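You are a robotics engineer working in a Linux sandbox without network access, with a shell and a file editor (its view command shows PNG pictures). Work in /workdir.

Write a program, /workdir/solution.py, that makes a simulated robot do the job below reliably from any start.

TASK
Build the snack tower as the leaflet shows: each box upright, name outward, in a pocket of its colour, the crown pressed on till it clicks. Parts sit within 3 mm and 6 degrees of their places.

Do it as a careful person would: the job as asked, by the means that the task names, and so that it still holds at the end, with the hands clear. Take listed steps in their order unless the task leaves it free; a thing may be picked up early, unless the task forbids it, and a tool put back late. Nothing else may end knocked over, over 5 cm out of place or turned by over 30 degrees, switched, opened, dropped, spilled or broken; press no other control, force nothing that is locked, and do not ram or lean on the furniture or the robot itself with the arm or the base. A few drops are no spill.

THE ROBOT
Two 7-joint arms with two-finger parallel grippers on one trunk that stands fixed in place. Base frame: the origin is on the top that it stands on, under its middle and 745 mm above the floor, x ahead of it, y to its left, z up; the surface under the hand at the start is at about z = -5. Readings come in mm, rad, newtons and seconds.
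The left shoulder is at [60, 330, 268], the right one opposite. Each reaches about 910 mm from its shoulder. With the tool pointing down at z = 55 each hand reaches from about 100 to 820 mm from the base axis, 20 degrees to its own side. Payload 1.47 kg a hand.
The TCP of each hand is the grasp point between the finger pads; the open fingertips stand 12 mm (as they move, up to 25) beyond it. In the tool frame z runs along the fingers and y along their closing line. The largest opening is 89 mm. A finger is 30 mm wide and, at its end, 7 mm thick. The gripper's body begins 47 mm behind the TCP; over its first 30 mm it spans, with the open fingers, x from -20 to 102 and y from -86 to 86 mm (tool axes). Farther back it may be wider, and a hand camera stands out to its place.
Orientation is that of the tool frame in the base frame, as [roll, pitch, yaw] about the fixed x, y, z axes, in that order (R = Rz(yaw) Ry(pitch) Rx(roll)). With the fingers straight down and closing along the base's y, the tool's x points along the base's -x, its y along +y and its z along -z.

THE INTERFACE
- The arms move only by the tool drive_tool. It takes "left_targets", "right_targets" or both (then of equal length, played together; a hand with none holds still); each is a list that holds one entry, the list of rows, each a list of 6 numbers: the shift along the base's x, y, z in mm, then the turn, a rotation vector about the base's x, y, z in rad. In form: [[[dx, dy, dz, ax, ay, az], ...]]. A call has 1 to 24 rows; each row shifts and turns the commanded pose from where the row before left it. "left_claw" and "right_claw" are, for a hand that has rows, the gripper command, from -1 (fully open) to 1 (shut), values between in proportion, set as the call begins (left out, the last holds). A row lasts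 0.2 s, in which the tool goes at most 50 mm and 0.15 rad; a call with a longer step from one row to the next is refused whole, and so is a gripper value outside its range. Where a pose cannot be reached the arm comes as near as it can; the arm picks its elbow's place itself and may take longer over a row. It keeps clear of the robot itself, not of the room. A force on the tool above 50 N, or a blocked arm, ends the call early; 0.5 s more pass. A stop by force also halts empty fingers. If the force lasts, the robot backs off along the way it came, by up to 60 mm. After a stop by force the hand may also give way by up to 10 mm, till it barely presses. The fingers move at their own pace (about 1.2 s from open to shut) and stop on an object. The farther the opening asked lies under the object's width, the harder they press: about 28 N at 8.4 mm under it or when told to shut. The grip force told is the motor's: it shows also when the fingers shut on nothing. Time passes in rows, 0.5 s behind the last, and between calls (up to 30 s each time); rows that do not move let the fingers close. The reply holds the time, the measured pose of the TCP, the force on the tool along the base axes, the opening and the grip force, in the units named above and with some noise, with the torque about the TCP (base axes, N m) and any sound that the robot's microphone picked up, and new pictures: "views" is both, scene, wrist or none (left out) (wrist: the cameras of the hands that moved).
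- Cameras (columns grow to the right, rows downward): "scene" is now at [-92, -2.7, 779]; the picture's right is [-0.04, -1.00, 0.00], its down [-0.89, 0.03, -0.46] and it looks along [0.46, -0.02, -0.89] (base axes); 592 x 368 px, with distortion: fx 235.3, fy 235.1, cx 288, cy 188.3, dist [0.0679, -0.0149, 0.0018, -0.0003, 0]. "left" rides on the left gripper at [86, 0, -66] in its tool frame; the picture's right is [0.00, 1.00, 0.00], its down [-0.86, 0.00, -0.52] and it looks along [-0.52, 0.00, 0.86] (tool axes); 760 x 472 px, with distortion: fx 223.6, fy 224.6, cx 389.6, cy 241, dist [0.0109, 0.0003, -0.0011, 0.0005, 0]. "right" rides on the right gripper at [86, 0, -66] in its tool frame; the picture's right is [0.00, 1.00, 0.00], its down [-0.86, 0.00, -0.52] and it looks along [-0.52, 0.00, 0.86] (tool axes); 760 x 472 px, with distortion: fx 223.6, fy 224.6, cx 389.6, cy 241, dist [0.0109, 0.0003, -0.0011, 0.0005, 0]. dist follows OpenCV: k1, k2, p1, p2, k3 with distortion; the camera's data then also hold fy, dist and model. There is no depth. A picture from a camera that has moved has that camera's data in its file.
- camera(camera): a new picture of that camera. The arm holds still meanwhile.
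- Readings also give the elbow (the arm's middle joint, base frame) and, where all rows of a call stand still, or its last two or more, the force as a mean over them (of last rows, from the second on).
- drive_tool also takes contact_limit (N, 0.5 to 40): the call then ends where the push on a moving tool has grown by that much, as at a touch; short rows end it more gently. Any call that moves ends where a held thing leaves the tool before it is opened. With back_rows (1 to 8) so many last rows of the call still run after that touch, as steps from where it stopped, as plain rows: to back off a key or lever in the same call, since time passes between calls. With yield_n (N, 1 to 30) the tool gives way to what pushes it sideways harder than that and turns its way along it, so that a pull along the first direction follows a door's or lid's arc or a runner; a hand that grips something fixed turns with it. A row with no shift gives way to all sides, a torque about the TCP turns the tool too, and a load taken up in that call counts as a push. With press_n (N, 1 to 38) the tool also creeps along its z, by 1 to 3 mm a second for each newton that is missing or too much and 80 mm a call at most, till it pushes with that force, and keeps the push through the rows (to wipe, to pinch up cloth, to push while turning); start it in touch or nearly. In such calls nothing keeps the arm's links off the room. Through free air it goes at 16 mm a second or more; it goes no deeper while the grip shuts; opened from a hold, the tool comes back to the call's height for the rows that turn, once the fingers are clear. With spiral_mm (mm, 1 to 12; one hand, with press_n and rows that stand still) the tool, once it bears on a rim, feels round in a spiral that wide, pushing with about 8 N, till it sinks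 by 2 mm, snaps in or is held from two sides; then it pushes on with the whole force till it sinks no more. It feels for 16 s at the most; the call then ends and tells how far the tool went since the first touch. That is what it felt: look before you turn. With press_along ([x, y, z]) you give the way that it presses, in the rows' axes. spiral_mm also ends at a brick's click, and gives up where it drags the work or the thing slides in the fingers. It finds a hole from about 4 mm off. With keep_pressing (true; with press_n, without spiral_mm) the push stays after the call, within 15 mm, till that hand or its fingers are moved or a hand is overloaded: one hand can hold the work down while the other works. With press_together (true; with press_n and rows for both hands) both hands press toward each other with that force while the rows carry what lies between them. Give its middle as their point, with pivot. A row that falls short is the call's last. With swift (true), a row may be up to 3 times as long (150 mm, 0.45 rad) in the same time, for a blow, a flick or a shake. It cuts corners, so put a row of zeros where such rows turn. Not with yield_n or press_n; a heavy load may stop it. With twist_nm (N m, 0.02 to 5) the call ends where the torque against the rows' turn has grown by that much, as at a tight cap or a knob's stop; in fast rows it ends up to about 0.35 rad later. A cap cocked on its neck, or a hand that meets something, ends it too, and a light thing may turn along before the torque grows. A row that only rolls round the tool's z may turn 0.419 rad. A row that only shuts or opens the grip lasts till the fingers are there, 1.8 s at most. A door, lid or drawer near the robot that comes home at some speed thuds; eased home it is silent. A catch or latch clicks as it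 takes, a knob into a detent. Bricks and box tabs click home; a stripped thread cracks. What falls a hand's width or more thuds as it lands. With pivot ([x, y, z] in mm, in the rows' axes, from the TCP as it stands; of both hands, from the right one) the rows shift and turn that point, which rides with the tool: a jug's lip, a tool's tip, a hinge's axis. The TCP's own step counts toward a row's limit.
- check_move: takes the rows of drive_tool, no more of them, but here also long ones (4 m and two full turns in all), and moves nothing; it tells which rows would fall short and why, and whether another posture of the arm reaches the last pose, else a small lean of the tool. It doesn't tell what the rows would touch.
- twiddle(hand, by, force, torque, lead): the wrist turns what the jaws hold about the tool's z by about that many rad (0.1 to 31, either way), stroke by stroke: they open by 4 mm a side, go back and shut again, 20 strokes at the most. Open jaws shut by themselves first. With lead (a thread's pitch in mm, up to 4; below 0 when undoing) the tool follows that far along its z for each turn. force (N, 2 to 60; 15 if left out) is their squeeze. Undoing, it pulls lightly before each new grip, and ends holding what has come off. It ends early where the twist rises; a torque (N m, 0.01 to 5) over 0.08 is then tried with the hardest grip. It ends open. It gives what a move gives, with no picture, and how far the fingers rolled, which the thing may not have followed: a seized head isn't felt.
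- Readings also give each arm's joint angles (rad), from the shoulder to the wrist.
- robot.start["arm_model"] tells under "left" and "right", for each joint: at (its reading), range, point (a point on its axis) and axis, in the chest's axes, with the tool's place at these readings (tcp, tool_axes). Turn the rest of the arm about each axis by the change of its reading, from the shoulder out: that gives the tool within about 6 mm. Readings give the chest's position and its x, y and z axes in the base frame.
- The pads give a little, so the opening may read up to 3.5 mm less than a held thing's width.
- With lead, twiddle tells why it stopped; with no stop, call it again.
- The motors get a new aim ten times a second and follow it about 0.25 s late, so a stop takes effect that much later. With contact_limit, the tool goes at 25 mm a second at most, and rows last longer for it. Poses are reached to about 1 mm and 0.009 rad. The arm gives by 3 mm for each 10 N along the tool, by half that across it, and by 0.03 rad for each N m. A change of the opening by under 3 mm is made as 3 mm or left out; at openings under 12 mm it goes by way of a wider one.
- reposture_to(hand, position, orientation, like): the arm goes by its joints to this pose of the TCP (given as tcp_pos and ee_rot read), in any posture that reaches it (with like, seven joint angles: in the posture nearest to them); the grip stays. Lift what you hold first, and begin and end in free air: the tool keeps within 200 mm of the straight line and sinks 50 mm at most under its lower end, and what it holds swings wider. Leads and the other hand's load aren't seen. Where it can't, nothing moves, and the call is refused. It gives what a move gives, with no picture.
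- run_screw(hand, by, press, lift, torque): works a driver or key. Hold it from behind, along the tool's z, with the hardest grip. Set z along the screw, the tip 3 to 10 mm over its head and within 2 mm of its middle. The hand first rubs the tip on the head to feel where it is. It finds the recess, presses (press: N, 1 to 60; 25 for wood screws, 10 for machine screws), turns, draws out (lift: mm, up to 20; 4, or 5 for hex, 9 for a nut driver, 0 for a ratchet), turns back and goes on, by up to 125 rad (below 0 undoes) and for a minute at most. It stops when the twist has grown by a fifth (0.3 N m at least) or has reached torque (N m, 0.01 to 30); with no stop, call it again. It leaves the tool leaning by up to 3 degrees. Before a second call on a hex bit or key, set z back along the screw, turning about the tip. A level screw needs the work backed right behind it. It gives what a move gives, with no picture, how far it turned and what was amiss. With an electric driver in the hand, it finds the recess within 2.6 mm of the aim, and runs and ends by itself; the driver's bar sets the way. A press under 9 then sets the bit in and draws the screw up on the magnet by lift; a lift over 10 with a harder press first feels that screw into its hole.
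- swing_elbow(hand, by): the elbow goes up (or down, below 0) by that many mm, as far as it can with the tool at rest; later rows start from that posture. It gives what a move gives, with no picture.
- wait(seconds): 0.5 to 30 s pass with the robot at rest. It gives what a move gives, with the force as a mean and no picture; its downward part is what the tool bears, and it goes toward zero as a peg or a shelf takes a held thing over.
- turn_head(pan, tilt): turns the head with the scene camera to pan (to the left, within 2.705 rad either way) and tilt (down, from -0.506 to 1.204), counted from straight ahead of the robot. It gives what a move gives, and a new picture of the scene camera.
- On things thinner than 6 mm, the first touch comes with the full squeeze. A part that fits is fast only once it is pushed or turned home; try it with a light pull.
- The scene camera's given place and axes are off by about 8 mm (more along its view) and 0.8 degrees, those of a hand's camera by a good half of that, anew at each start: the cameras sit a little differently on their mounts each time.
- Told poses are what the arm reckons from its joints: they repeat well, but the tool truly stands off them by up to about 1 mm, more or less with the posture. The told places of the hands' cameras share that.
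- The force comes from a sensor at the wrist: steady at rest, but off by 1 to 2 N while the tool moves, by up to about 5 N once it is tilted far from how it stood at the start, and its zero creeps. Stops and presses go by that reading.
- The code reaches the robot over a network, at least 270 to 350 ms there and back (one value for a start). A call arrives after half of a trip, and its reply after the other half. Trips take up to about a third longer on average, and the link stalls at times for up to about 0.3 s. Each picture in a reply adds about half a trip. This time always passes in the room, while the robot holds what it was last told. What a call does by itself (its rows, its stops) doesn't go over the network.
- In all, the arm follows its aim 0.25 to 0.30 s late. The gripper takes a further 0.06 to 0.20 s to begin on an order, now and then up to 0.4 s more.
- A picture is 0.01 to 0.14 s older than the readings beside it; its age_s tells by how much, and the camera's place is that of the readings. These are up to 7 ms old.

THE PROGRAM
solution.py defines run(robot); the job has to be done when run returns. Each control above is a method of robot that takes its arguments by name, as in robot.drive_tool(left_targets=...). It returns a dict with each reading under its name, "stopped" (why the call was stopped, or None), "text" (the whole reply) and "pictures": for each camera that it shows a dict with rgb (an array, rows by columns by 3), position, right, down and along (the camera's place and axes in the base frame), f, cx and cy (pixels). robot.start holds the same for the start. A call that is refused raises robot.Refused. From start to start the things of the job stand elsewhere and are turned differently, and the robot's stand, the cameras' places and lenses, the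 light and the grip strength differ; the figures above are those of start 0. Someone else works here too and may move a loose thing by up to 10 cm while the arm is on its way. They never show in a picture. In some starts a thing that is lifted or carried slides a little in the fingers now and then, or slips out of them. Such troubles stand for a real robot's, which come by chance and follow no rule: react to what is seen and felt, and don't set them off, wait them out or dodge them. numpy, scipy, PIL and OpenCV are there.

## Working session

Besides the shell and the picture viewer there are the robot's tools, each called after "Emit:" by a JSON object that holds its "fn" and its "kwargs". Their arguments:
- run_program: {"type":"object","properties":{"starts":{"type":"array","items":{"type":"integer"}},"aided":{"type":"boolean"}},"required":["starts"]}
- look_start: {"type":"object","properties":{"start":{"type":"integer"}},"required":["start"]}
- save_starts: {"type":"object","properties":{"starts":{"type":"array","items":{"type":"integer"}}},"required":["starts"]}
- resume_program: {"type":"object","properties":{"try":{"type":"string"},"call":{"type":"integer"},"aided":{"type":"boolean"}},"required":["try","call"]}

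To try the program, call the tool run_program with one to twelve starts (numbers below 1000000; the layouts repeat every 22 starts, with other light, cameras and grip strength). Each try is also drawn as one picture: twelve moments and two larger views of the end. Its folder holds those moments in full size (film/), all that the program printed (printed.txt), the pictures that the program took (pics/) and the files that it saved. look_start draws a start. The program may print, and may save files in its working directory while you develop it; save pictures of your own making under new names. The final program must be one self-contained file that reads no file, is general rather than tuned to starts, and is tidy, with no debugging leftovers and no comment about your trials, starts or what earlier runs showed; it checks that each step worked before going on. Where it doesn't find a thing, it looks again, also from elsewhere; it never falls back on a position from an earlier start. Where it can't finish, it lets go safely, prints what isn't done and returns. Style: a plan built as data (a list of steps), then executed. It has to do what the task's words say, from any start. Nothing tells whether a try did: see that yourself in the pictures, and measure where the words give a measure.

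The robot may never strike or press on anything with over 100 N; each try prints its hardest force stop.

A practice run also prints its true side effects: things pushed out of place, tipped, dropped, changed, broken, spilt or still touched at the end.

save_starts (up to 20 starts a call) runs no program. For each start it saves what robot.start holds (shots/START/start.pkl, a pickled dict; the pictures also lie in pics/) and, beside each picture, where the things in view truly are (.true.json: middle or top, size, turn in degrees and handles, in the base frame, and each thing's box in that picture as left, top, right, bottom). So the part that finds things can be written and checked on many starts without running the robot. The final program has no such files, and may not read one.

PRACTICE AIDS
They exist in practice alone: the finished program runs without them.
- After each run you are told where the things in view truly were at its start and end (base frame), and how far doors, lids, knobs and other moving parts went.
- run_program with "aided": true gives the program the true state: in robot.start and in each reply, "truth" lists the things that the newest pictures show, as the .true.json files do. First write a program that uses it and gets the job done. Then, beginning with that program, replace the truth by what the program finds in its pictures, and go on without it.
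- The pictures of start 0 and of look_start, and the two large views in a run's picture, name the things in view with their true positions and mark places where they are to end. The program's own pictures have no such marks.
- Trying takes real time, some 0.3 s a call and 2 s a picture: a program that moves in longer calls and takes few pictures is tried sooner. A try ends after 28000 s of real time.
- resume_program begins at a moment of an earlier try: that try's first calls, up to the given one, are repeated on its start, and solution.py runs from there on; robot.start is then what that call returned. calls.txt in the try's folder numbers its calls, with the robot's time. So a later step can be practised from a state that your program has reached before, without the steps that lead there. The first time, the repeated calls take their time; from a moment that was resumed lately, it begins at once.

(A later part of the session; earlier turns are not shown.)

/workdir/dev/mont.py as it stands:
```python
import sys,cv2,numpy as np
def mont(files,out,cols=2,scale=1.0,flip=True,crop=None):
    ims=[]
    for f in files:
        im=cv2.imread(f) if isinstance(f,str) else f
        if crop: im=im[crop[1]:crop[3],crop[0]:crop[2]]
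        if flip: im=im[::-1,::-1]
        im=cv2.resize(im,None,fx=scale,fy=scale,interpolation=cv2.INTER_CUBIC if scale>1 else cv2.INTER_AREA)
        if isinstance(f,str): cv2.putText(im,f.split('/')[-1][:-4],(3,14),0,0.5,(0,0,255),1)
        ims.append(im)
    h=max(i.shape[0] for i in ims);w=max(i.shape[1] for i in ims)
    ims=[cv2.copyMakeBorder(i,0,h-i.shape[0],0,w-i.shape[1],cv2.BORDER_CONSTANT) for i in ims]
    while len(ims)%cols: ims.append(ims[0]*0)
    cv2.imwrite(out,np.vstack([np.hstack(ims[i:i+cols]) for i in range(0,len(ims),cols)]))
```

```bash
cd /workdir && cat src/50_scene.py
```

```text
# ---------------------------------------------------------------- what stands where

ACROSS = np.arange(-1300, 1301, 20)


class Thing:
    """A part: where it is (None: not known), and the part and seat that it has been fitted to."""

    def __init__(self, kind):
        self.kind, self.name, self.shape = kind, kind.name, kind.shape
        self.pose = self.last_place = self.parent = self.seat = None
        self.faced = False

    @property
    def play(self):
        """How its pose may be off: a thing that does not stand may also have rolled or tipped."""
        middle = rotated(self.pose, self.shape.points.mean(0))
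        return self.kind.play if self.pose[2, 2] > 0.99 else free_about(middle, 1.5, 4)


class Finding(namedtuple("Finding", "pose quality support weight count")):
    """A fitted pose: how well the colours of so many pixels and so many edge points bear it out."""

    @property
    def merit(self):
        return 0.6 * min(self.quality, 1.3) + self.support

    @property
    def is_credible(self):
        return self.support > 1 or self.support > 0.45 and (self.merit > 0.8 or self.weight < 160)


class Scene:
    """What the program knows of the table.

    fence: how far ahead the arms may swing at each y of ACROSS.  A bare wall shows in no stereo
    pair and may stand at a slant, so they go farther out only where a part lies.
    """

    def __init__(self):
        self.table, self.tower_in_doubt = 0.0, False
        self.things = [Thing(kind) for kind in KINDS.values() for _ in range(kind.count)]
        self.clutter = cKDTree(lattice(np.arange(150, 900, 30), np.arange(-900, 900, 30), [200]))
        self.table_spots, self.fence = np.zeros((0, 3)), 680 - abs(ACROSS) / 4

    def named(self, name):
        return [thing for thing in self.things if thing.name == name]

    def the(self, name):
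        return self.named(name)[0]

    def known(self, but=()):
        return [thing for thing in self.things if thing.pose is not None and thing not in but]

    def bodies(self, but=()):
        return [(thing.shape, thing.pose, 1.0) for thing in self.known(but)]

    def points(self, but=()):
        return np.concatenate([np.zeros((0, 3))] + [carried(thing.pose, thing.shape.points)
                                                    for thing in self.known(but)])

    def floor_plan(self, but):
        """All that stands on the table, seen from above, as a search tree."""
        return cKDTree(np.r_[self.points(but), self.clutter.data, TRUNK.data][:, :2])

    def move(self, thing, pose):
        """Notes a new pose; what has been fitted to the thing goes along."""
        for other in self.known():
            if other.parent is thing:
                self.move(other, pose @ inverse(thing.pose) @ other.pose)
        thing.pose, thing.last_place = pose, pose[:3, 3]

    def forget(self, thing):
        """Notes that a thing is not where it was; the tower is later sought as a whole."""
        if thing.name == "base" or any(other.parent is thing for other in self.things):
            self.tower_in_doubt = True
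        else:
            thing.pose = thing.parent = thing.seat = None

    def family(self, thing):
        """The thing and all that has been fitted to it."""
        return [thing] + [part for other in self.things if other.parent is thing
                          for part in self.family(other)]

    def unit_of(self, thing):
        """The thing and the parts that sit directly on it, which are sighted together."""
        return [thing] + [other for other in self.things if other.parent is thing]

    def is_on_tower(self, thing):
        points = carried(inverse(self.the("base").pose) @ thing.pose, thing.shape.points)
        return length(points[:, :2]).min() < 90

    def depth_in_table(self, thing, pose):
        return max(self.table - carried(pose, thing.shape.points)[:, 2].min(), 0)

    def outline(self, thing):
        parts = self.unit_of(thing)
        return Assembly(parts) if parts[1:] else thing.shape

    def unexplained(self, views, but=()):
        """The views with their labels, less the pixels that the known things account for."""
        pictures = [(view, view.labels.copy()) for view in views]
        for view, labels in pictures:
            for thing in self.known(but):
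                view.blank(labels, thing.shape, thing.pose)
        return pictures

    def shown_match(self, thing, pictures, pose):
        """How well the colours match on those patches of the thing that nothing hides."""
        shape, bodies = self.outline(thing), self.bodies(self.unit_of(thing))
        alone = shape is thing.shape
        if not (alone and thing.name in ("base", "tier")):
            bodies.append((shape, pose, -1.0))
        match = colour_match(pictures, thinned(shape.patches, 500 if alone else 3000), pose,
                             bodies=bodies)
        return match._replace(quality=match.quality / (thing.kind.usual_quality if alone else 0.8))

    def judge(self, thing, pictures, pose, freedom):
        """Fits the thing near a pose; a merit above 1 means that it is there."""
        views = [view for view, _ in pictures]
        fit = fit_edges(views, self.outline(thing), pose, freedom, self.bodies(self.unit_of(thing)))
        match = self.shown_match(thing, pictures, fit.pose)
        support = (fit.support / thing.kind.usual_support if fit.count > 14
                   else 0.7 * (match.quality > 0.4))
        support *= self.depth_in_table(thing, fit.pose) < 5
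        return Finding(fit.pose, match.quality, support, match.weight, fit.count)

    def track(self, thing, views, freedom=None, facing=False):
        """Fits the thing anew near its known pose; False if the views show that it is not there."""
        pictures = [(view, view.labels) for view in views]
        freedom = thing.play if freedom is None else freedom
        finding = self.judge(thing, pictures, thing.pose, freedom)
        if finding.count < 20 and (finding.weight < 60 or thing.seat and finding.quality > -0.2):
            return True
        if finding.merit < 1.1 and finding.support < 0.9:
            pose = fit_colours(self.unexplained(views, self.family(thing)), self.outline(thing),
                               thing.pose, 3 * freedom)
            other = self.judge(thing, pictures, pose, freedom)
            if (other.merit > finding.merit + 0.15 and other.support > finding.support
                    and other.count > 14):
                finding = other
        if finding.is_credible:
            self.move(thing, self.face(thing, pictures, finding.pose) if facing else finding.pose)
        return finding.is_credible

    def track_in_hand(self, thing, view, held):
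        """The thing's pose in the tool's frame, or None; it may have slid down in the fingers.

        The grip narrows a box, so only its edges from finger to finger are used, and only a clear
        shift counts.
        """
        self.move(thing, view.tool @ held)
        if not thing.kind.swivel:
            thing.shape = thing.shape.edges_along(held[1, :3])
        play = play_in_hand(view.tool, thing.pose, thing.kind.swivel)
        firm, slid = (self.judge(thing, [(view, view.labels)], frame(-sunk * Z) @ thing.pose, play)
                      for sunk in (0, 7))
        if slid.merit > max(firm.merit + 0.3, 1.3):
            self.move(thing, slid.pose)
        found = self.track(thing, [view], play)
        thing.shape, seen = thing.kind.shape, inverse(view.tool) @ thing.pose
        if not found:
            return None
        return held if is_near(held, seen, *thing.kind.blur) else seen

    def review(self, view, but):
        """Forgets the loose things under the camera that are gone; tells whether there are any."""
        gone = []
        for thing in self.known(but):
            if thing.parent is None and unit(view.eye[:3, 3] - thing.pose[:3, 3])[2] > 0.72:
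                match = self.shown_match(thing, [(view, view.labels)], thing.pose)
                in_view = view.read(view.labels, carried(thing.pose, thing.shape.points)) != UNSEEN
                if (in_view.mean() > 0.5 and match.weight > 250 and match.quality < 0.3
                        and not self.track(thing, [view])):
                    gone.append(thing)
        for thing in gone:
            self.forget(thing)
        return bool(gone)

    def settle(self, thing, seat):
        """Notes whether the thing, as last seen, is in the seat."""
        seated = is_near(thing.pose, self.seat_pose(seat), 5, 180 if thing.kind.handles else 10)
        thing.parent, thing.seat = (self.the(seat.step.on), seat) if seated else (None, None)

    def find_tower(self, views):
        """Finds the base, with all that is on it, near where it was."""
        base = self.the("base")
        if self.track(base, views, loose(2, 2, 1)):
            return True
        skin, whole, was = Shape(), Assembly(self.family(base)), base.pose
        points = carried(was, whole.patches[:, :3] + unit(whole.patches[:, 3:6]))
        bodies = self.bodies([base])
        skin.patches = whole.patches[np.any([view.shows(points, bodies) for view in views], 0)]
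        pictures = self.unexplained(views, self.family(base))
        for guess in colour_guesses(pictures, skin, np.eye(4), self.spots(was[:3, 3]), 3):
            poses = guess @ spin(np.radians(QUARTERS))
            gains = colour_match(pictures, skin.patches, poses).gain
            self.move(base, poses[np.argmax(gains * (1 + 0.01 * poses[:, :, 0] @ was[:, 0]))])
            if self.track(base, views, loose(3, 4)):
                return True
        self.move(base, was)
        return False

    def check_seats(self, under, views):
        """Looks at a part and those fitted to it; returns the ones that are out of their seats."""
        parts = [thing for thing in self.family(self.the("base")) if thing.seat and (
            under in (thing, thing.parent) or thing is under.parent and thing.name == "tier")]
        for thing in parts:
            seat, is_bare = thing.seat, not self.family(thing)[1:]
            if is_bare:
                self.move(thing, self.seat_pose(seat))
            if not self.track(thing, views, loose(1.7, 3, 1.5, 0.7), facing=True):
                self.forget(thing)
            elif is_bare:
                self.settle(thing, seat)
        return [thing for thing in parts if thing.seat is None]

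    def face(self, thing, pictures, pose):
        """Chooses among the poses that share one outline; notes whether the choice was clear."""
        poses = pose @ thing.kind.twins
        bodies = self.bodies([thing]) + [(thing.kind.plain_part, pose, 2.0)]
        gains, qualities, weights = colour_match(pictures, thing.kind.telling_patches, poses,
                                                 bodies=bodies)
        best = gains.argmax()
        lead = gains[best] - max(np.median(gains), 0)
        clear = len(gains) == 1 or lead > 65
        if len(gains) > 2:
            near = np.arange(best - 30, best + 31)
            is_cut_off = weights.take(near[20:-20], mode="wrap").min() < 0.3 * weights[best]
            is_news = qualities[best] > 0.55 or weights[0] > 0.6 * weights[best]
            clear = lead > 20 and (not thing.faced or is_news and not (is_cut_off and gains[0] > 0))
            peak = (gains.take(near, mode="wrap") - 0.6 * gains[best]).clip(1e-9)
            best = round(np.average(near, weights=peak)) % len(gains)
        if thing.faced and not clear:
            return pose
        thing.faced = clear
        return poses[best]

    def examine(self, thing, pictures, pose, freedom):
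        """The best finding that a rough guess leads to."""
        first = self.judge(thing, pictures, pose, freedom)
        if first.merit < 0.6 or first.weight < 25:
            return first
        poses = first.pose @ thing.kind.vague_turns
        if abs(first.pose[2, 2]) < 0.6:
            middle = frame(carried(first.pose, thing.shape.points).mean(0))
            headings = middle @ thing.kind.vague_headings[:, None] @ inverse(middle)
            poses = np.concatenate(headings @ poses)
        others = [self.judge(thing, pictures, pose, freedom + loose(0, 2)) for pose in poses[1:]]
        best, thing.faced = max([first] + others, key=lambda finding: finding.merit), False
        return self.judge(thing, pictures, self.face(thing, pictures, best.pose), freedom / 2)

    def seek(self, thing, pictures, spots, count, may_have_fallen):
        """Poses in which the thing is seen at one of the spots, the surest first.

        The more freedom a guess had to suit the pictures, the more merit it needs.
        """
        groups = [(colour_guesses(pictures, thing.shape, rest, spots, count),
                   *((loose(2, 3, 0.7), 1.1) if rest[2, 2] == 1 else (loose(2, 3, 1.5, 2), 1.25)))
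                  for rest in thing.kind.rests[:None if may_have_fallen else 1]]
        if may_have_fallen:
            guesses = tumbled_guesses(pictures, thing.shape, spots, count)
            groups.append((guesses, loose(2, 4, 2, 4), 1.35))
        scored = []
        for guesses, freedom, needed in groups:
            for guess in guesses:
                finding = self.examine(thing, pictures, guess, freedom)
                sureness = min(1, finding.weight / 60, finding.count / 50 if needed > 1.2 else 1)
                scored.append((finding.merit * sureness - needed, finding.pose))
        return [pose for score, pose in sorted(scored, key=lambda pair: -pair[0]) if score > 0]

    def detect(self, name, views, spots, may_have_fallen=False):
        """Looks for the unknown things of a kind at the spots."""
        missing, taken = [thing for thing in self.named(name) if thing.pose is None], None
        spacing = 50 if may_have_fallen else 25
        while missing and taken != []:
            pictures, taken = self.unexplained(views), []
            for pose in self.seek(missing[0], pictures, spots, len(missing) + 3, may_have_fallen):
                middle = carried(pose, KINDS[name].shape.points).mean(0)
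                if missing and all(length(middle - other) > spacing for other in taken):
                    thing = missing.pop()
                    if thing.last_place is None:
                        self.unclutter(carried(pose, thing.shape.points))
                    thing.faced = False
                    self.move(thing, self.face(thing, pictures, pose))
                    taken.append(middle)
                    self.fence_in(thing)

    def unclutter(self, points):
        """Takes a part that the survey has overlooked out of the clutter."""
        self.clutter = cKDTree(self.clutter.data[cKDTree(points).query(self.clutter.data)[0] > 25])

    def fence_in(self, thing, allowance=35):
        """Lets the arms go so far past a part; one that has been moved may lie close to a wall."""
        x, y, _ = max(carried(thing.pose, thing.shape.points).tolist())
        self.fence = np.maximum(self.fence, x + allowance - abs(ACROSS - y) / 4)

    def free_seats(self, step):
        taken = [thing.seat for thing in self.things]
        return [Seat(step, turned) for turned in step.turns if Seat(step, turned) not in taken]

    def open_seats(self, thing):
        """The seats on the tower, as far as it is built, in which a lost thing may be."""
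        tower = [part.name for part in self.family(self.the("base")) if part.pose is not None]
        return [seat for step in PLAN if step.part == thing.name and step.on in tower
                for seat in self.free_seats(step)]

    def doubtful_points(self):
        """The points that the lost things would take up in their seats."""
        return [carried(self.seat_pose(seat), thing.shape.points)
                for thing in self.things if thing.pose is None for seat in self.open_seats(thing)]

    def ground_under(self, point):
        """Where a thing would land that fell from a point."""
        points = self.points()
        heights = points[length((points - point)[:, :2]) < 30, 2]
        return np.r_[point[:2], min(point[2], heights.max(initial=self.table))]

    def find_in_seats(self, thing, views):
        pictures = [(view, view.labels) for view in views]
        for seat in self.open_seats(thing):
            finding = self.judge(thing, pictures, self.seat_pose(seat), loose(1.5, 3, 1.5, 0.7))
            is_in_view = finding.weight > 60 and finding.count > 14
            if is_in_view and finding.merit > 1.1 and finding.quality > 0.3:
                self.move(thing, self.face(thing, pictures, finding.pose))
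                return self.settle(thing, seat)

    def search(self, thing, views, spots):
        """Looks for a lost thing in its seats, then standing or fallen at any of the spots."""
        for view in views:
            self.review(view, [])
        self.find_in_seats(thing, views)
        if thing.pose is None and thing.name == "topper":
            holder = self.the("holder")
            if holder.pose is not None and not self.track(holder, views):
                self.forget(holder)
            self.detect("holder", views, spots)
            self.find_topper(views)
        self.detect(thing.name, views, spots, thing.name != "holder")

    def calibrate(self, views):
        """Learns the cameras' mounts and the table's height from the base and the tier."""
        things = [thing for thing in self.known() if thing.name in ("base", "tier")]
        lenses = list(dict.fromkeys(view.lens for view in views))
        for doubt in (6, 3, 1):
            sightings = [sighting_of(view, index, thing.shape, thing.pose,
                                     loose(doubt, doubt, doubt), self.bodies([thing]), 0.5)
                         for view in views for index, thing in enumerate(things)]
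            for lens in lenses if doubt < 6 else ():
                view = finger_view([view for view in views if view.lens is lens])
                sightings.append(sighting_of(view, None, fingertip_shape(), view.tool,
                                             loose(1, 0, 2 * doubt), [], 0.1))
            poses = adjust(list(filter(None, sightings)), lenses, [thing.pose for thing in things])
            for thing, pose in zip(things, poses):
                self.move(thing, pose)
                self.table = pose[2, 3]

    def refine(self, views):
        """Calibrates with all the views and fits the parts on the table anew."""
        self.calibrate(views)
        self.forget(self.the("topper"))
        for thing in self.known():
            self.move(thing, frame((self.table - thing.pose[2, 3]) * Z) @ thing.pose)
            self.track(thing, views, facing=True)
        self.find_topper(views)

    def read_survey(self, views):
        """Finds the parts and the clutter in pairs of views; False if even the base is missing."""
        for lens in {view.lens for view in views}:
            lens.balance([view for view in views if view.lens is lens])
        base, pictures = self.the("base"), self.unexplained(views[::2])
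        pose = max(colour_guesses(pictures, base.shape, np.eye(4), self.spots(), 4),
                   key=lambda pose: colour_match(pictures, base.shape.patches, pose).gain)
        self.move(base, pose)
        self.calibrate(views)
        base.pose = None
        for name in KINDS:
            if name != "topper":
                self.detect(name, views[::2], self.spots())
            if base.pose is None:
                return False
            if name == "tier":
                self.calibrate(views)
        self.refine(views)
        points = survey_points(views, self.table)
        robot = np.concatenate([view.balls for view in views[::2]])
        for centre in np.unique(robot, axis=0):
            points = points[length(points - centre[:3]) > centre[3] + 25]
        ours = cKDTree(np.r_[self.points(), TRUNK.data])
        self.clutter = cKDTree(solid_clutter(points[ours.query(points)[0] > 25], self.table))
        self.map_table()
        for thing in self.known():
            self.fence_in(thing, 75)
        return True

    def map_table(self):
        """Notes the spots that are surely on the table: well between the parts and the arms."""
        hull = Delaunay(np.r_[self.points()[::20], list(SHOULDERS.values())][:, :2])
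        spots = self.spots()
        around = spots[:, None, :2] + lattice((-45, 45), (-45, 45))
        self.table_spots = spots[(hull.find_simplex(around) >= 0).all(1)]

    def seat_pose(self, seat):
        step, degrees = seat
        front = self.the(step.facing).pose[:3, 0]
        heading = np.arctan2(front[1], front[0]) + degrees * DEG
        return (frame(self.the(step.on).pose[:3, 3], turn(2, heading))
                @ frame((0, -step.radius, step.height)))

    def spots(self, near=None):
        spots = lattice(np.arange(-100, 850, 12), np.arange(-850, 750, 12), [self.table])
        return spots if near is None else spots[length((spots - near)[:, :2]) < 220]

    def find_topper(self, views):
        """Looks for the topper in its holder."""
        topper, holder = self.the("topper"), self.the("holder")
        if holder.pose is not None:
            pictures = self.unexplained(views, [topper])
            poses = holder.pose @ frame(12 * Z, turn(2, np.arange(0, 360, 10) * DEG))
            gains = colour_match(pictures, topper.shape.patches, poses).gain
            finding = max((self.judge(topper, pictures, pose, loose(0.5, 5, 0, 2))
                           for pose in poses[np.argsort(-gains)[:4]]), key=lambda each: each.merit)
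            if finding.merit > 1:
                topper.faced = False
                self.move(topper, self.face(topper, pictures, finding.pose))
```

```bash
cd /workdir && cat src/40_kinds.py src/70_arms.py; cat dev/side.py; cat dev/res.sh
```

```text
# ---------------------------------------------------------------- the parts and how to hold them

# slack: the further opening that a grip needs.  A rough grip turns or dents the part, so it
# serves to move it on the table but not to seat it.  dip: how far the fingertips feel on for
# the table before they close.  squared: the grip that a skew one becomes as they close.
Grip = namedtuple("Grip", "tool width cost slack is_rough dip squared",
                  defaults=(0, False, 0, None))
ALL_ROUND = range(0, 180, 15)
SHIFTS = [(x, y, 0) for x, y in (
    (0, 0), (0, 0), (0, 1.3), (0, -1.3), (1.3, 0), (-1.3, 0), (1.5, 1.5), (-1.5, -1.5), (1.5, -1.5),
    (-1.5, 1.5), (0, 2.7), (0, -2.7), (2.7, 0), (-2.7, 0))]
TWISTS = [(0, 0, degrees) for degrees in (0, 0, 7, -7)]


def grips_at(centre, headings, width, cost=0.0, depth=11, most=180):
    """Grips whose fingertips reach so deep past a point of a part, tilted up to so many degrees.

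    At heading 0 the fingers close along the part's y.
    """
    tilts = [tilt for tilt in range(-165, 181, 15) if abs(tilt) <= most]
    return [Grip(frame(centre, turn(2, heading) @ turn(1, tilt) @ turn(2, flip) @ DOWN)
                 @ frame((depth - tip_reach(width)) * Z), width, cost)
            for heading, tilt, flip in lattice(headings, tilts, (0, 180)) * DEG]


def box_grips(height):
    grips = []
    for level, extra in ((height - 15, 0), (height / 2, 3), (20, 5)):
        for aside in (0, -1, 1, -1.7, 1.7):
            grips += grips_at((12 * aside, 0, level), [0], 18, extra + 3 * abs(aside))
            grips += grips_at((0, 5 * aside, level), [90], 42, extra + 1 + abs(aside))
    grips += [Grip(frame((aside, 0, height / 2), turn(0, 90 * DEG)) @ grip.tool, height, 8, 0, True)
              for aside in (0, -12, 12) for grip in grips_at((0, 0, 0), [0], height, depth=5)]
    for end, skew in product((-15, 15), (-45, -33, -20, 20, 33, 45)):
        askew, square = (grips_at((end, 0, height - 15), [heading], 18) for heading in (skew, 0))
        grips += [Grip(grip.tool, 18, 4 + 0.3 * abs(skew), 0.5 * abs(skew), True, squared=squared)
                  for grip, squared in zip(askew, square)]
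    return grips


def bow_grips(radius, bow, is_rough=False):
    """By the bow of a hoop, best with the camera over the ring."""
    grips = (grips_at((0, -radius - 14, bow), [90], 2 * bow, 0, 0.27 * bow, 0)
             + grips_at((0, -radius - 14, 1.15 * bow), [90], 2 * bow, 3, 6, 45))
    return [grip._replace(cost=grip.cost + 6 * (grip.tool[1, 0] < 0), is_rough=is_rough)
            for grip in grips]


def band_grips(radius, depth, cost):
    return [grip for heading in range(45, 316, 30)
            for grip in grips_at(turn(2, heading * DEG) @ (0, 1.3 - radius, BAND_HEIGHT - 3),
                                 [heading], 4, cost, depth - 3, 30)]


def rough_grips(radius, height, slants, width, slack):
    """All round a part, with the line between the fingers slanted towards its axis."""
    return [Grip(spin(heading) @ frame((0, -radius, height), turn(0, slant)) @ grip.tool,
                 width, 8, slack, True)
            for heading, slant in lattice(range(0, 360, 30), slants) * DEG
            for grip in grips_at((0, 0, 0), [0], width, depth=5)]


def stick_grips():
    """By a corner of the fingertips, which can pinch the stick of a topper that lies flat."""
    return [Grip(frame(33 * Z, turn(0, side * tilt * DEG) @ turn(2, heading * DEG) @ DOWN)
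                 @ frame((corner, 0, 1 - tip_reach(4))), 4, 10, dip=2)
            for side, tilt, heading, corner
            in product((-1, 1), (35, 42, 60, 90, 120), (-90, 90), (-12.2, 12.2))]


class Kind:
    """A kind of part.

    usual: how well its colours and its edges match in a good sighting.
    squeeze: by how much the fingers are told to close past its width.
    handles: grips that can be had while it is in its seat.
    sinks: how far the hand lowers it from where it could first touch.
    slides: how far it then slides down by itself, where the fingers cannot follow.
    nudges: the shifts and turns (x, y, degrees) with which it is tried in its seat.
    swivel: by how many degrees it may turn about the fingers; 0 if they square it up.
    blur: the shift in the hand (mm, degrees) that cannot be told from the dent of the grip.
    play: by how much its pose may be off when it is looked at again.
    rests: the ways (axis, degrees) in which it can stand or lie on the table.
    twins: the turns that leave its outline, but not its colours, as they are.
    plain_radius: within this radius, its colours are the same for all twins.
    vague_turns: turns about its axis that only its edges tell apart.
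    vague_headings: such turns about the vertical, when it lies.
    """

    def __init__(self, name, shape, usual, grips=(), handles=(), squeeze=9, sinks=17, slides=0,
                 nudges=SHIFTS, swivel=1.5, count=1, blur=(0, 0), play=loose(2, 4, 1.2),
                 rests=((0, 0),), twins=(np.eye(4),), plain_radius=0, vague_turns=(0,),
                 vague_headings=(0,)):
        self.name, self.shape, self.count, self.grips, self.blur = name, shape, count, grips, blur
        (self.usual_quality, self.usual_support), self.handles, self.slides = usual, handles, slides
        self.squeeze, self.sinks, self.swivel, self.play = squeeze, sinks, swivel, play
        self.vague_turns = spin(np.radians(vague_turns))
        self.vague_headings = spin(np.radians(vague_headings))
        self.nudges, self.twins = nudges, np.array(twins)
        self.telling_patches = shape.patches[length(shape.patches[:, :2]) >= plain_radius]
        self.plain_part = Shape()
        self.plain_part.rounds = [solid for solid in shape.rounds if solid[0] < plain_radius]
        self.rests = [shape.resting(turn(axis, degrees * DEG)) for axis, degrees in rests]


def box_kind(name, colour, height, quality):
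    return Kind(name, box_shape(colour, height), (quality, 0.75), box_grips(height), squeeze=5,
                swivel=0, count=4, rests=[(0, 0), (0, 90), (0, -90), (1, 90), (1, -90), (0, 180)],
                blur=(1.6, 1.5), twins=spin([0, np.pi]), vague_turns=(0, -30, -15, 15, 30))


def hoop_kind(name, radius, bow, grips, **traits):
    return Kind(name, hoop_shape(radius, bow), (0.75, 0.8), grips, bow_grips(radius, bow),
                play=loose(2, 0, 1.2), twins=spin(np.arange(360) * DEG),
                plain_radius=radius + 1, **traits)


SIGN_GRIPS = grips_at((0, -0.6, 69), [0], 5, most=90)
KINDS = {kind.name: kind for kind in (
    Kind("base", base_shape(), (0.5, 0.85), grips_at((0, 0, 26), (0, 90), 14, 0, 6, 30),
         twins=spin([0, np.pi / 4])),
    Kind("tier", tier_shape(), (0.4, 0.82),
         grips_at((0, 0, 54), ALL_ROUND, 24) + rough_grips(50, 9, [90], 18, 4),
         nudges=TWISTS, rests=[(0, 0), (0, 132)], vague_turns=range(0, 90, 15)),
    hoop_kind("large hoop", 84.2, 26, bow_grips(84.2, 26) + band_grips(84.2, 11, 8), sinks=60,
              nudges=SHIFTS[:2]),
    hoop_kind("small hoop", 55.7, 20, bow_grips(55.7, 20, is_rough=True) + band_grips(55.7, 7, 0),
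              squeeze=6, sinks=8, slides=40),
    Kind("drum", drum_shape(), (0.85, 0.78),
         grips_at((0, 0, 60), ALL_ROUND, 56) + rough_grips(0, 22, [0], 56, 0),
         nudges=TWISTS, rests=[(0, 0), (0, 90)], vague_turns=range(0, 90, 15),
         vague_headings=(0, 180)),
    box_kind("yellow box", YELLOW, 75, 0.8),
    box_kind("green box", GREEN, 75, 0.7),
    box_kind("purple box", LILAC, 62, 0.7),
    Kind("crown", crown_shape(), (0.9, 0.8),
         grips_at((0, 0, 18), ALL_ROUND, 38) + rough_grips(0, 15, (0, 30, 60, 90), 30, 12),
         sinks=11, rests=[(0, 0), (0, 90), (0, 180)], vague_headings=range(0, 360, 20)),
    Kind("holder", holder_shape(), (0.8, 0.8)),
    Kind("topper", topper_shape(), (0.8, 0.7), SIGN_GRIPS + stick_grips(), SIGN_GRIPS,
         play=loose(1, 4, 0.5, 1.5), rests=[(0, 90), (0, -90)], twins=spin([0, np.pi])))}


# ---------------------------------------------------------------- driving the robot

class Setback(Exception):
    """Something went wrong that another attempt may mend."""


class OutOfReach(Setback):
    """The robot cannot make a move that the planner took for possible."""


class Blocked(OutOfReach):
    """An arm has met something that the program did not know of."""


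class Rig:
    """The robot with its latest readings."""

    def __init__(self, robot):
        self.robot, self.reply, self.clicked = robot, robot.start, False
        self.arms = {side: Arm(self, side) for side in SIDES}

    def call(self, control, **arguments):
        try:
            reply = getattr(self.robot, control)(**arguments)
        except self.robot.Refused as refusal:
            raise OutOfReach(f"{control} was refused: {refusal}") from None
        if "left_tcp_pos" in reply:
            self.reply = reply
        self.clicked |= any(word in str(reply.get("heard")) for word in ("snap", "click"))
        return reply


class Arm:
    """One arm.  load: the thing in its hand, at the pose held in the tool's frame.
    way_out: the pose in free air from which the hand has come down.
    aim: the place that the TCP was last told to take."""

    def __init__(self, rig, side):
        self.rig, self.side, self.lens = rig, side, Lens()
        self.load = self.held = self.way_out = None
        self.aim = self.reading("tcp_pos")

    def reading(self, name):
        return np.array(self.rig.reply[f"{self.side}_{name}"], float)

    @property
    def tool(self):
        rotation = Rotation.from_euler("xyz", self.reading("ee_rot"))
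        return frame(self.reading("tcp_pos"), rotation.as_matrix())

    @property
    def joints(self):
        return self.reading("joint angles")

    @property
    def gap(self):
        return float(self.reading("finger_gap").clip(0, 89))

    @property
    def other(self):
        return self.rig.arms[SIDES[self.side == SIDES[0]]]

    def is_gripping(self):
        return self.gap > 1.5 and self.reading("grasp_force") > 3

    def act(self, control, aim, **arguments):
        """Makes a call that moves this arm; tells whether it was stopped on the way."""
        stopped = self.rig.call(control, **arguments)["stopped"]
        way, reached = unit(aim - self.aim), self.reading("tcp_pos")
        self.aim = self.aim + way * (way @ (reached - self.aim)) if stopped else aim
        if stopped and ("is now the measured" in stopped or length(self.aim - reached) > 5):
            self.aim = reached
        if self.load and not self.is_gripping():
            thing, self.load = self.load, None
            thing.pose, thing.last_place = None, (self.tool @ self.held)[:3, 3]
            raise Setback(f"the {thing.name} slipped out of the hand")
        return bool(stopped)

    def drive(self, rows, **options):
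        for first in range(0, len(rows), 24):
            part = np.array(rows[first:first + 24], float)
            options[f"{self.side}_targets"] = [part.tolist()]
            if self.act("drive_tool", self.aim + part[:, :3].sum(0), **options):
                return True
        return False

    def rows_to(self, pose, pace):
        twist = twist_between(frame(self.aim, self.tool[:3, :3]), pose)
        count = int(max(length(twist[:3]) / pace, length(twist[3:]) / 0.1)) + 1
        return [twist / count] * count

    def check_reach(self, pose):
        rows = {f"{self.side}_targets": [np.array(self.rows_to(pose, 30)[:24]).tolist()]}
        verdict = self.rig.call("check_move", **rows)["text"]
        if "would fall short" in verdict:
            raise OutOfReach(verdict)

    def glide(self, pose, pace=30):
        """Moves straight to a pose through free air, so many mm in a row."""
        if self.drive(self.rows_to(pose, pace)) or apart(self.tool, pose)[0] > 6:
            self.aim = self.reading("tcp_pos")
            raise OutOfReach(f"the {self.side} hand did not get where it was sent")

    def feel(self, pose, pace, limit=5):
        """Moves slowly to a pose; tells whether it ended at a touch."""
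        return self.drive(self.rows_to(pose, pace), contact_limit=limit)

    def withdraw(self):
        pose, self.way_out = self.way_out, None
        if pose is not None:
            try:
                self.drive(self.rows_to(pose, 20))
            except Setback:
                self.drive(self.rows_to(pose, 20))
                raise

    def swing(self, joints):
        """Moves straight in its joints; tells whether it was stopped."""
        tool = arm_at(self.side, joints)[0]
        angles = Rotation.from_matrix(tool[:3, :3]).as_euler("xyz")
        return self.act("reposture_to", tool[:3, 3], hand=self.side, like=joints.tolist(),
                        position=tool[:3, 3].tolist(), orientation=angles.tolist())

    def go(self, joints):
        """Takes a posture, in stages if the tool would swing wide; turns back at an obstacle."""
        start, change = self.joints, abs(joints - self.joints).max()
        tools = arm_at(self.side, np.linspace(start, joints, 21))[0]
        track = tools[:, :3, 3]
        if change < 0.02:
            return
        if (length(track - np.linspace(track[0], track[-1], 21)).max() < 150
                and track[:, 2].min() > track[[0, -1], 2].min() - 35):
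            try:
                stopped = self.swing(joints)
            except OutOfReach:
                if change < 0.5:
                    self.check_reach(tools[-1])
                    return self.glide(tools[-1])
            else:
                if stopped:
                    self.swing(start)
                    raise Blocked(f"the {self.side} arm was stopped on its way")
                return
        self.go((start + joints) / 2)
        if abs(joints - self.joints).max() > 0.8 * change:
            raise OutOfReach(f"the {self.side} arm does not take the posture asked")
        self.go(joints)

    def set_gap(self, gap):
        claw = float(np.clip(1 - gap / 44.5, -1, 1))
        self.drive([np.zeros(6)], **{f"{self.side}_claw": claw})

    def look(self):
        self.drive([np.zeros(6)], views="wrist")
        balls = np.r_[TRUNK_BALLS, arm_at(self.side, self.joints)[1][:8],
                      robot_balls(self.other.side, self.other.joints)]
        return View(self.rig.reply["pictures"][self.side], self.lens, self.tool, self.gap, balls)


def run(robot):
    import pickle
    rig=Rig(robot);a,o=rig.arms['right'],rig.arms['left'];log=[]
    def look(x,tag):
        v=x.look();log.append(dict(side=x.side,pic=rig.reply['pictures'][x.side],reply={k:w for k,w in rig.reply.items() if k!='pictures'},tag=tag))
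    look(a,'own');sc=Scene();sc.clutter=cKDTree(lattice(np.arange(150,900,30),np.arange(-900,900,30),[60]));sc.table=-4
    sc.move(sc.the('base'),frame((329,-87,-4)))
    for t in sc.things:sc.move(t,frame((329,-87,80)))
    tip=carried(a.tool,83*Z)[0] if carried(a.tool,83*Z).ndim>1 else carried(a.tool,83*Z)
    q=np.array([-0.08, -0.985, 1.461, 2.224, 0.33, 0.787, 2.65])
    for p in find_route(Space(sc),'left',o.joints,q,hand_balls(89),robot_balls('right',a.joints)):o.go(p)
    o.set_gap(89);look(o,'side')
    t0=a.tool
    for k in range(7):
        s=a.feel(frame(-2*(k+1)*Z)@t0,1.2,3);look(o,'down%d'%k);print(k,s,(a.tool-t0)[:3,3].round(1),a.reading('ft_force'))
        if s:break
    look(a,'own')
    pickle.dump(log,open('log.pkl','wb'))
#!/bin/bash
# res.sh RUN CALL [extra.py]
cd /workdir; python - "$1" "$2" > /tmp/res.py <<'P'
import pickle,sys
L=pickle.load(open(f'runs/{sys.argv[1]}/log.pkl','rb'));c=int(sys.argv[2])
print('RESUME=(%r,%d)'%(pickle.dumps(dict(states={c:L['states'][c]},clutter=L['clutter'].astype('float16'),spots=L['spots'].astype('float16'))),c))
P
./build.sh /tmp/res.py dev/hook.py $3; ls -la solution.py
```

```bash
cd /workdir && grep -n "def topper_shape" -A22 src/20_shapes.py; grep -n "def crown_shape" -A22 src/20_shapes.py; grep -n "def holder_shape" -A12 src/20_shapes.py; grep -n "def play_in_hand" -B2 -A16 src/*.py; grep -n "def loose" -A10 src/*.py; cat dev/t140.py; cat dev/d.py
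```

```text
245:def topper_shape():
246-    """A stick, its tip at the origin, with a sign of twelve lobes in front of it."""
247-    shape = Shape(pitch=3)
248-    shape.rod(2, 0, 75, STRAW)
249-    for height in (0, 75):
250-        shape.circle(2, height)
251-    centre = 69.5 * Z - 2.5 * Y
252-    disc = lattice(np.arange(-26, 27, 4), [0], np.arange(-26, 27, 4))
253-    shape.add_patches(centre + disc[length(disc) < 24], -16 * Y, MAGENTA)
254-    shape.add_patches(centre + disc[length(disc) < 27], 16 * Y, PALE)
255-    for lobe in 2 * np.pi * spread(12, 1):
256-        axes = turn(1, lobe + np.array([-0.7, 0, 0.7]))
257-        for radius, facing in ((6.8, Y), (4.8, Y), (6.8, -Y)):
258-            points = centre + 20.7 * turn(1, lobe)[:, 0] + radius * axes[..., 0]
259-            shape.add_edges(points, axes[..., 2], averted=facing + 0.12 * Z)
260-    for wide, high in ((24, 11), (19, 19), (11, 24)):
261-        shape.blocks.append((centre - (wide, 0.8, high), centre + (wide, 0.8, high)))
262-    return shape
263-
264-
265-def tip_reach(gap):
266-    """How far the fingertips stand beyond the TCP."""
267-    return np.interp(gap, (0, 15, 30, 45, 60, 75, 89), (25, 25.6, 25.3, 24, 21.6, 17.6, 12))
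228:def crown_shape():
229-    shape = Shape()
230-    shape.lathe([(5, 0), (16, 0), (18, 6), (19.3, 14), (18, 22), (14, 28.6), (3.2, 30.7)], MAGENTA)
231-    for ring in ((3.2, 30.7), (14, 28.6), (4.6, 0, 0, -1), (16, 0, 0, -1)):
232-        shape.circle(*ring)
233-    shape.rounds += [(18, 5, 22, False), (14, 0, 28.6, False)]
234-    return shape
235-
236-
237-def holder_shape():
238-    shape = Shape()
239-    shape.block((-25, -25, 0), (25, 25, 12), WOOD)
240-    shape.block((-4.5, -4.5, 12), (4.5, 4.5, 32), ANY, edged=False)
241-    shape.lathe([(52, 0), (44, 0)], BARE)
242-    return shape
243-
244-
245-def topper_shape():
246-    """A stick, its tip at the origin, with a sign of twelve lobes in front of it."""
247-    shape = Shape(pitch=3)
248-    shape.rod(2, 0, 75, STRAW)
249-    for height in (0, 75):
250-        shape.circle(2, height)
237:def holder_shape():
238-    shape = Shape()
239-    shape.block((-25, -25, 0), (25, 25, 12), WOOD)
240-    shape.block((-4.5, -4.5, 12), (4.5, 4.5, 32), ANY, edged=False)
241-    shape.lathe([(52, 0), (44, 0)], BARE)
242-    return shape
243-
244-
245-def topper_shape():
246-    """A stick, its tip at the origin, with a sign of twelve lobes in front of it."""
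247-    shape = Shape(pitch=3)
248-    shape.rod(2, 0, 75, STRAW)
249-    for height in (0, 75):
src/30_views.py-229-
src/30_views.py-230-
src/30_views.py:231:def play_in_hand(tool, pose, swivel):
src/30_views.py-232-    """The freedom of a thing between the fingers, where it may also swivel by some degrees."""
src/30_views.py-233-    axes, lever = tool[:3, :3].T, pose[:3, 3] - carried(tool, 15 * Z)
src/30_views.py-234-    twists = np.r_[np.c_[axes, 0 * axes], np.c_[np.cross(axes, lever), axes] * DEG]
src/30_views.py-235-    return twists * np.array([1.2, 0.1 * swivel, 1.5, 0.3 * swivel, 3, swivel])[:, None]
src/30_views.py:221:def loose(sideways, turning, upward=0.0, leaning=0.0):
src/30_views.py-222-    """The freedom of a thing that stands: mm sideways and upward, degrees otherwise."""
src/30_views.py-223-    return np.diag([sideways, sideways, upward, leaning * DEG, leaning * DEG, turning * DEG])
src/30_views.py-224-
src/30_views.py-225-
src/30_views.py-226-def free_about(pivot, shift, degrees):
src/30_views.py-227-    """The freedom of a thing that may lean any way about a point, given from its origin."""
src/30_views.py-228-    return np.r_[shift * np.eye(3, 6), degrees * DEG * np.c_[np.cross(pivot, np.eye(3)), np.eye(3)]]
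src/30_views.py-229-
src/30_views.py-230-
src/30_views.py-231-def play_in_hand(tool, pose, swivel):
from d import *
R=Plain('043_start213');L=pickle.load(open('../runs/045_start213/log.pkl','rb'));V=views_of(L,R.L);ims=[]
for k in (1,4,6,7,8):
    T=toolof(L[k]['reply'],'right')
    im=ortho(V[k],carried(T,np.array([0,0,120.])),T[:3,0],-T[:3,2],64,140,5,10);cv2.putText(im,L[k]['tag'],(3,14),0,.5,(0,0,255),1);ims.append(im)
mont(ims,'/tmp/a.png',cols=5,flip=False)
import pickle,time,sys
from sol import *
from mont import mont
np.set_printoptions(suppress=True,precision=2,linewidth=170)
def toolof(r,s): return frame(r[s+'_tcp_pos'],Rotation.from_euler('xyz',r[s+'_ee_rot']).as_matrix())
def views_of(log,lenses):
    V=[]
    for l in log:
        s=l.get('side','left')
        if s+'_tcp_pos' in l.get('reply',{}): t,g=toolof(l['reply'],s),l['reply'][s+'_finger_gap']
        elif 'pos' in l: t,g=frame(l['pos'],Rotation.from_euler('xyz',l['rot']).as_matrix()),l.get('gap',89)
        else: t,g=frame(l['pic']['position'],np.array([l['pic'][k] for k in ('right','down','along')]).T)@inverse(frame((86.7,.2,-65.8),np.array([[0,1,0],[-.857,0,-.515],[-.515,0,.857]]).T)),89
        balls=TRUNK_BALLS
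        if s+'_tcp_pos' in l.get('reply',{}):
            for a in SIDES:
                T,b=arm_at(a,np.array(l['reply'][a+'_joint angles']));balls=np.r_[balls,b[:8]] if a==s else np.r_[balls,b,carried_balls(T,hand_balls(89)[-14:])]
        v=View(l['pic'],lenses[s],t,g,balls);v.side=s;V.append(v)
    return V
def truepose(t):
    T=frame([*t['centre'][:2],t['foot_top_z'][0]],turn(2,t['yaw']*DEG))
    return T@frame((0,6.2,0)) if 'hoop' in t['name'] else T
def overlay(v,shape,pose,bodies=[],S=400,r=None,text=''):
    e=EdgeSearch(v,shape,pose,2,bodies)
    uv=v.project(carried(pose,shape.edges[:,:3]))[0].clip(0,v.size);ctr=(uv.max(0)+uv.min(0))/2;r=r or (uv.max(0)-uv.min(0)).max()/2+10;k=S/(2*r)
    M=np.array([[-k,0,S/2+k*ctr[0]],[0,-k,S/2+k*ctr[1]]])
    im=cv2.warpAffine(v.rgb[:,:,::-1].copy(),M,(S,S),flags=cv2.INTER_CUBIC)
    if e.count:
        pl,w=e.nearest(np.zeros(e.count),.8)
        for q,ww in zip(e.pixels@M[:,:2].T+M[:,2],w): cv2.circle(im,(int(round(q[0])),int(round(q[1]))),1,(255,255,0) if ww>.4 else (0,0,255),-1)
    cv2.putText(im,text,(3,14),0,.5,(0,0,255),1)
    return im
def xyzw(T): return np.r_[T[:3,3],np.degrees(np.arctan2(T[1,0],T[0,0])),np.degrees(np.arccos(np.clip(T[2,2],-1,1)))].round(1)
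def lens0():
    L={'left':Lens(),'right':Lens()};c=pickle.load(open('c0.pkl','rb'))[2];L['left'].shift(np.r_[c[:3],c[3:]/100]);return L
def ortho(v,o,ex,ey,w,h,k,step=10):
    U,W=np.meshgrid((np.arange(int(w*k))-w*k/2)/k,(h*k-np.arange(int(h*k)))/k)
    P=np.array(o)+U[...,None]*np.array(ex)+W[...,None]*np.array(ey)
    im=cv2.remap(v.rgb[:,:,::-1].copy(),v.project(P)[0].astype(np.float32),None,cv2.INTER_CUBIC);ov=im.copy()
    if step:
        for z in range(0,int(h),step): cv2.line(ov,(0,int((h-z)*k)),(im.shape[1],int((h-z)*k)),(255,255,0),1)
        for x in range(-int(w/2)//step*step,int(w/2)+1,step): cv2.line(ov,(int((x+w/2)*k),0),(int((x+w/2)*k),im.shape[0]),(255,255,0) if x else (0,0,255),1)
    return cv2.addWeighted(im,.65,ov,.35,0)
PAL=np.array([(0,0,0),(200,200,200),(255,128,0),(0,255,255),(0,160,0),(255,150,180),(160,0,120),(150,150,255),(120,0,255),(0,100,180),(255,255,255)],np.uint8)
def load(n):
    log=pickle.load(open(f'surv/{n}.pkl','rb'));L={'left':Lens(),'right':Lens()};V=views_of(log,L);E,P,names=pickle.load(open('cal.pkl','rb'))[n]
    for s in L:L[s].shift(E[s]);L[s].balance([v for v in V if v.side==s])
    return log,L,V,P,names
NM={'tower base':'base','tower drum':'drum','upper tier':'tier','wafer snack box':'yellow box','cracker snack box':'green box','coconut snack box':'purple box','large ribbon hoop':'large hoop','small ribbon hoop':'small hoop'}
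def mapof(sc,k=.42,text=''):
    im=np.full((int(1100*k),int(1800*k),3),255,np.uint8);px=lambda P:np.c_[(1000-P[:,1])*k,(900-P[:,0])*k].astype(int)
    C=sc.clutter.data;C=C[np.argsort(C[:,2])];col=cv2.applyColorMap((C[:,2]/450*255).clip(0,255).astype(np.uint8)[:,None],cv2.COLORMAP_JET)[:,0]
    for p,c in zip(px(C),col):cv2.circle(im,tuple(map(int,p)),1,tuple(map(int,c)),-1)
    for p in px(TRUNK.data[::5]):cv2.circle(im,tuple(map(int,p)),0,(0,0,0),-1)
    for t in sc.known():
        for p,c in zip(px(carried(t.pose,t.shape.patches[:,:3])),t.shape.patches[:,6].astype(int)):
            if c<10:cv2.circle(im,tuple(map(int,p)),0,tuple(int(x*.85) for x in PAL[c]),-1)
    cv2.putText(im,text,(5,25),0,.8,(0,0,0),2);im[-1]=0;im[:,-1]=0
    return im

def scene_of(n):
    sc=Scene();sc.table,P,C=pickle.load(open(f'surv/things{n}.pkl','rb'));sc.clutter=cKDTree(C)
    for t,p in zip(sc.things,P):sc.move(t,p)
    [sc.fence_in(t,75) for t in sc.known()];sc.map_table();return sc
import glob
class Run:
    def __init__(s,name):
        s.dir=glob.glob(f'/workdir/runs/{name}')[0];s.log=pickle.load(open(s.dir+'/log.pkl','rb'));s.V=s.log['views']
        s.files=sorted([f for f in glob.glob(s.dir+'/pics/*.png') if not f.split('/')[-1].startswith('000')],key=lambda f:int(f.split('/')[-1].split('_')[0]))
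        s.L={a:Lens() for a in SIDES}
        for a in SIDES:e=s.log['end']['arms'][a];s.L[a].shift(e['error']);s.L[a].white=e['white']
    def view(s,n):
        l=s.V[n];v=View(dict(l['pic'],rgb=cv2.imread(s.files[n])[:,:,::-1]),s.L[l['side']],l['tool'],l['gap'],l['balls']);v.n=n;v.side=l['side'];return v
    def scene(s,n):
        st=s.log['end'] if n is None else s.V[n]['state'];sc=Scene();sc.table=st['table'];sc.clutter=cKDTree(s.log['clutter']);sc.table_spots=s.log['spots']
        for t,d in zip(sc.things,st['things']):
            for k,x in d.items():
                if k=='parent':t.parent=None if x is None else sc.things[x]
                elif k=='seat':t.seat=x and Seat(PLAN[x[0]],x[1])
                elif k not in('kind','shape'):setattr(t,k,x)
        for t,d in zip(sc.things,s.log['states'][sorted(s.log['states'])[1]]['things']):
            if d['pose'] is not None:u=copy(t);u.pose=d['pose'];sc.fence_in(u,75)
        return sc
    def show(s,n,k=0,S=380,**kw):
        sc=s.scene(n);i,a,b=s.V[n]['tracked'][k];t=sc.things[i]
        return overlay(s.view(n),t.shape,b,sc.bodies([t]),S,text=f'{n} {t.name}',**kw)
def scene_at(R,call):
    R.V.append(dict(state=R.log['states'][call]));sc=R.scene(len(R.V)-1);R.V.pop();return sc
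import json,os
class Plain:
    """a run of the final build: views from pics/, lenses from its survey"""
    def __init__(s,name):
        s.dir=glob.glob(f'/workdir/runs/{name}')[0];s.L={a:Lens() for a in SIDES}
        s.F={int(os.path.basename(f).split('_')[0]):f for f in glob.glob(s.dir+'/pics/*.png') if not os.path.basename(f).startswith('000')};s.N=sorted(s.F)
        c=s.dir+'/cal.pkl'
        if not os.path.exists(c):
            V=[s.view(n) for n in s.N[:22]];sc=Scene();k=max(i for i in range(16) if V[i].tool[2,3]>300)+1
            sc.read_survey(V[:k]);sc.refine(V[:k+6])
            pickle.dump(({a:(s.L[a].error,s.L[a].white) for a in SIDES},sc.table,[t.pose for t in sc.things],sc.clutter.data),open(c,'wb'));s.L={a:Lens() for a in SIDES}
        E,s.table,s.P,s.C=pickle.load(open(c,'rb'))
        for a in SIDES:s.L[a].shift(E[a][0]);s.L[a].white=E[a][1]
    def view(s,n,gap=89):
        f=s.F[n];pic=dict(json.load(open(f[:-4]+'.json')),rgb=cv2.imread(f)[:,:,::-1])
        v=views_of([dict(side=f[:-4].split('_')[-1],pic=pic)],s.L)[0];v.gap,v.hand=gap,hand_shape(round(gap));return v
    def scene(s):
        sc=Scene();sc.table=s.table;sc.clutter=cKDTree(s.C)
        for t,p in zip(sc.things,s.P):
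            if p is not None:sc.move(t,p)
        return sc
```

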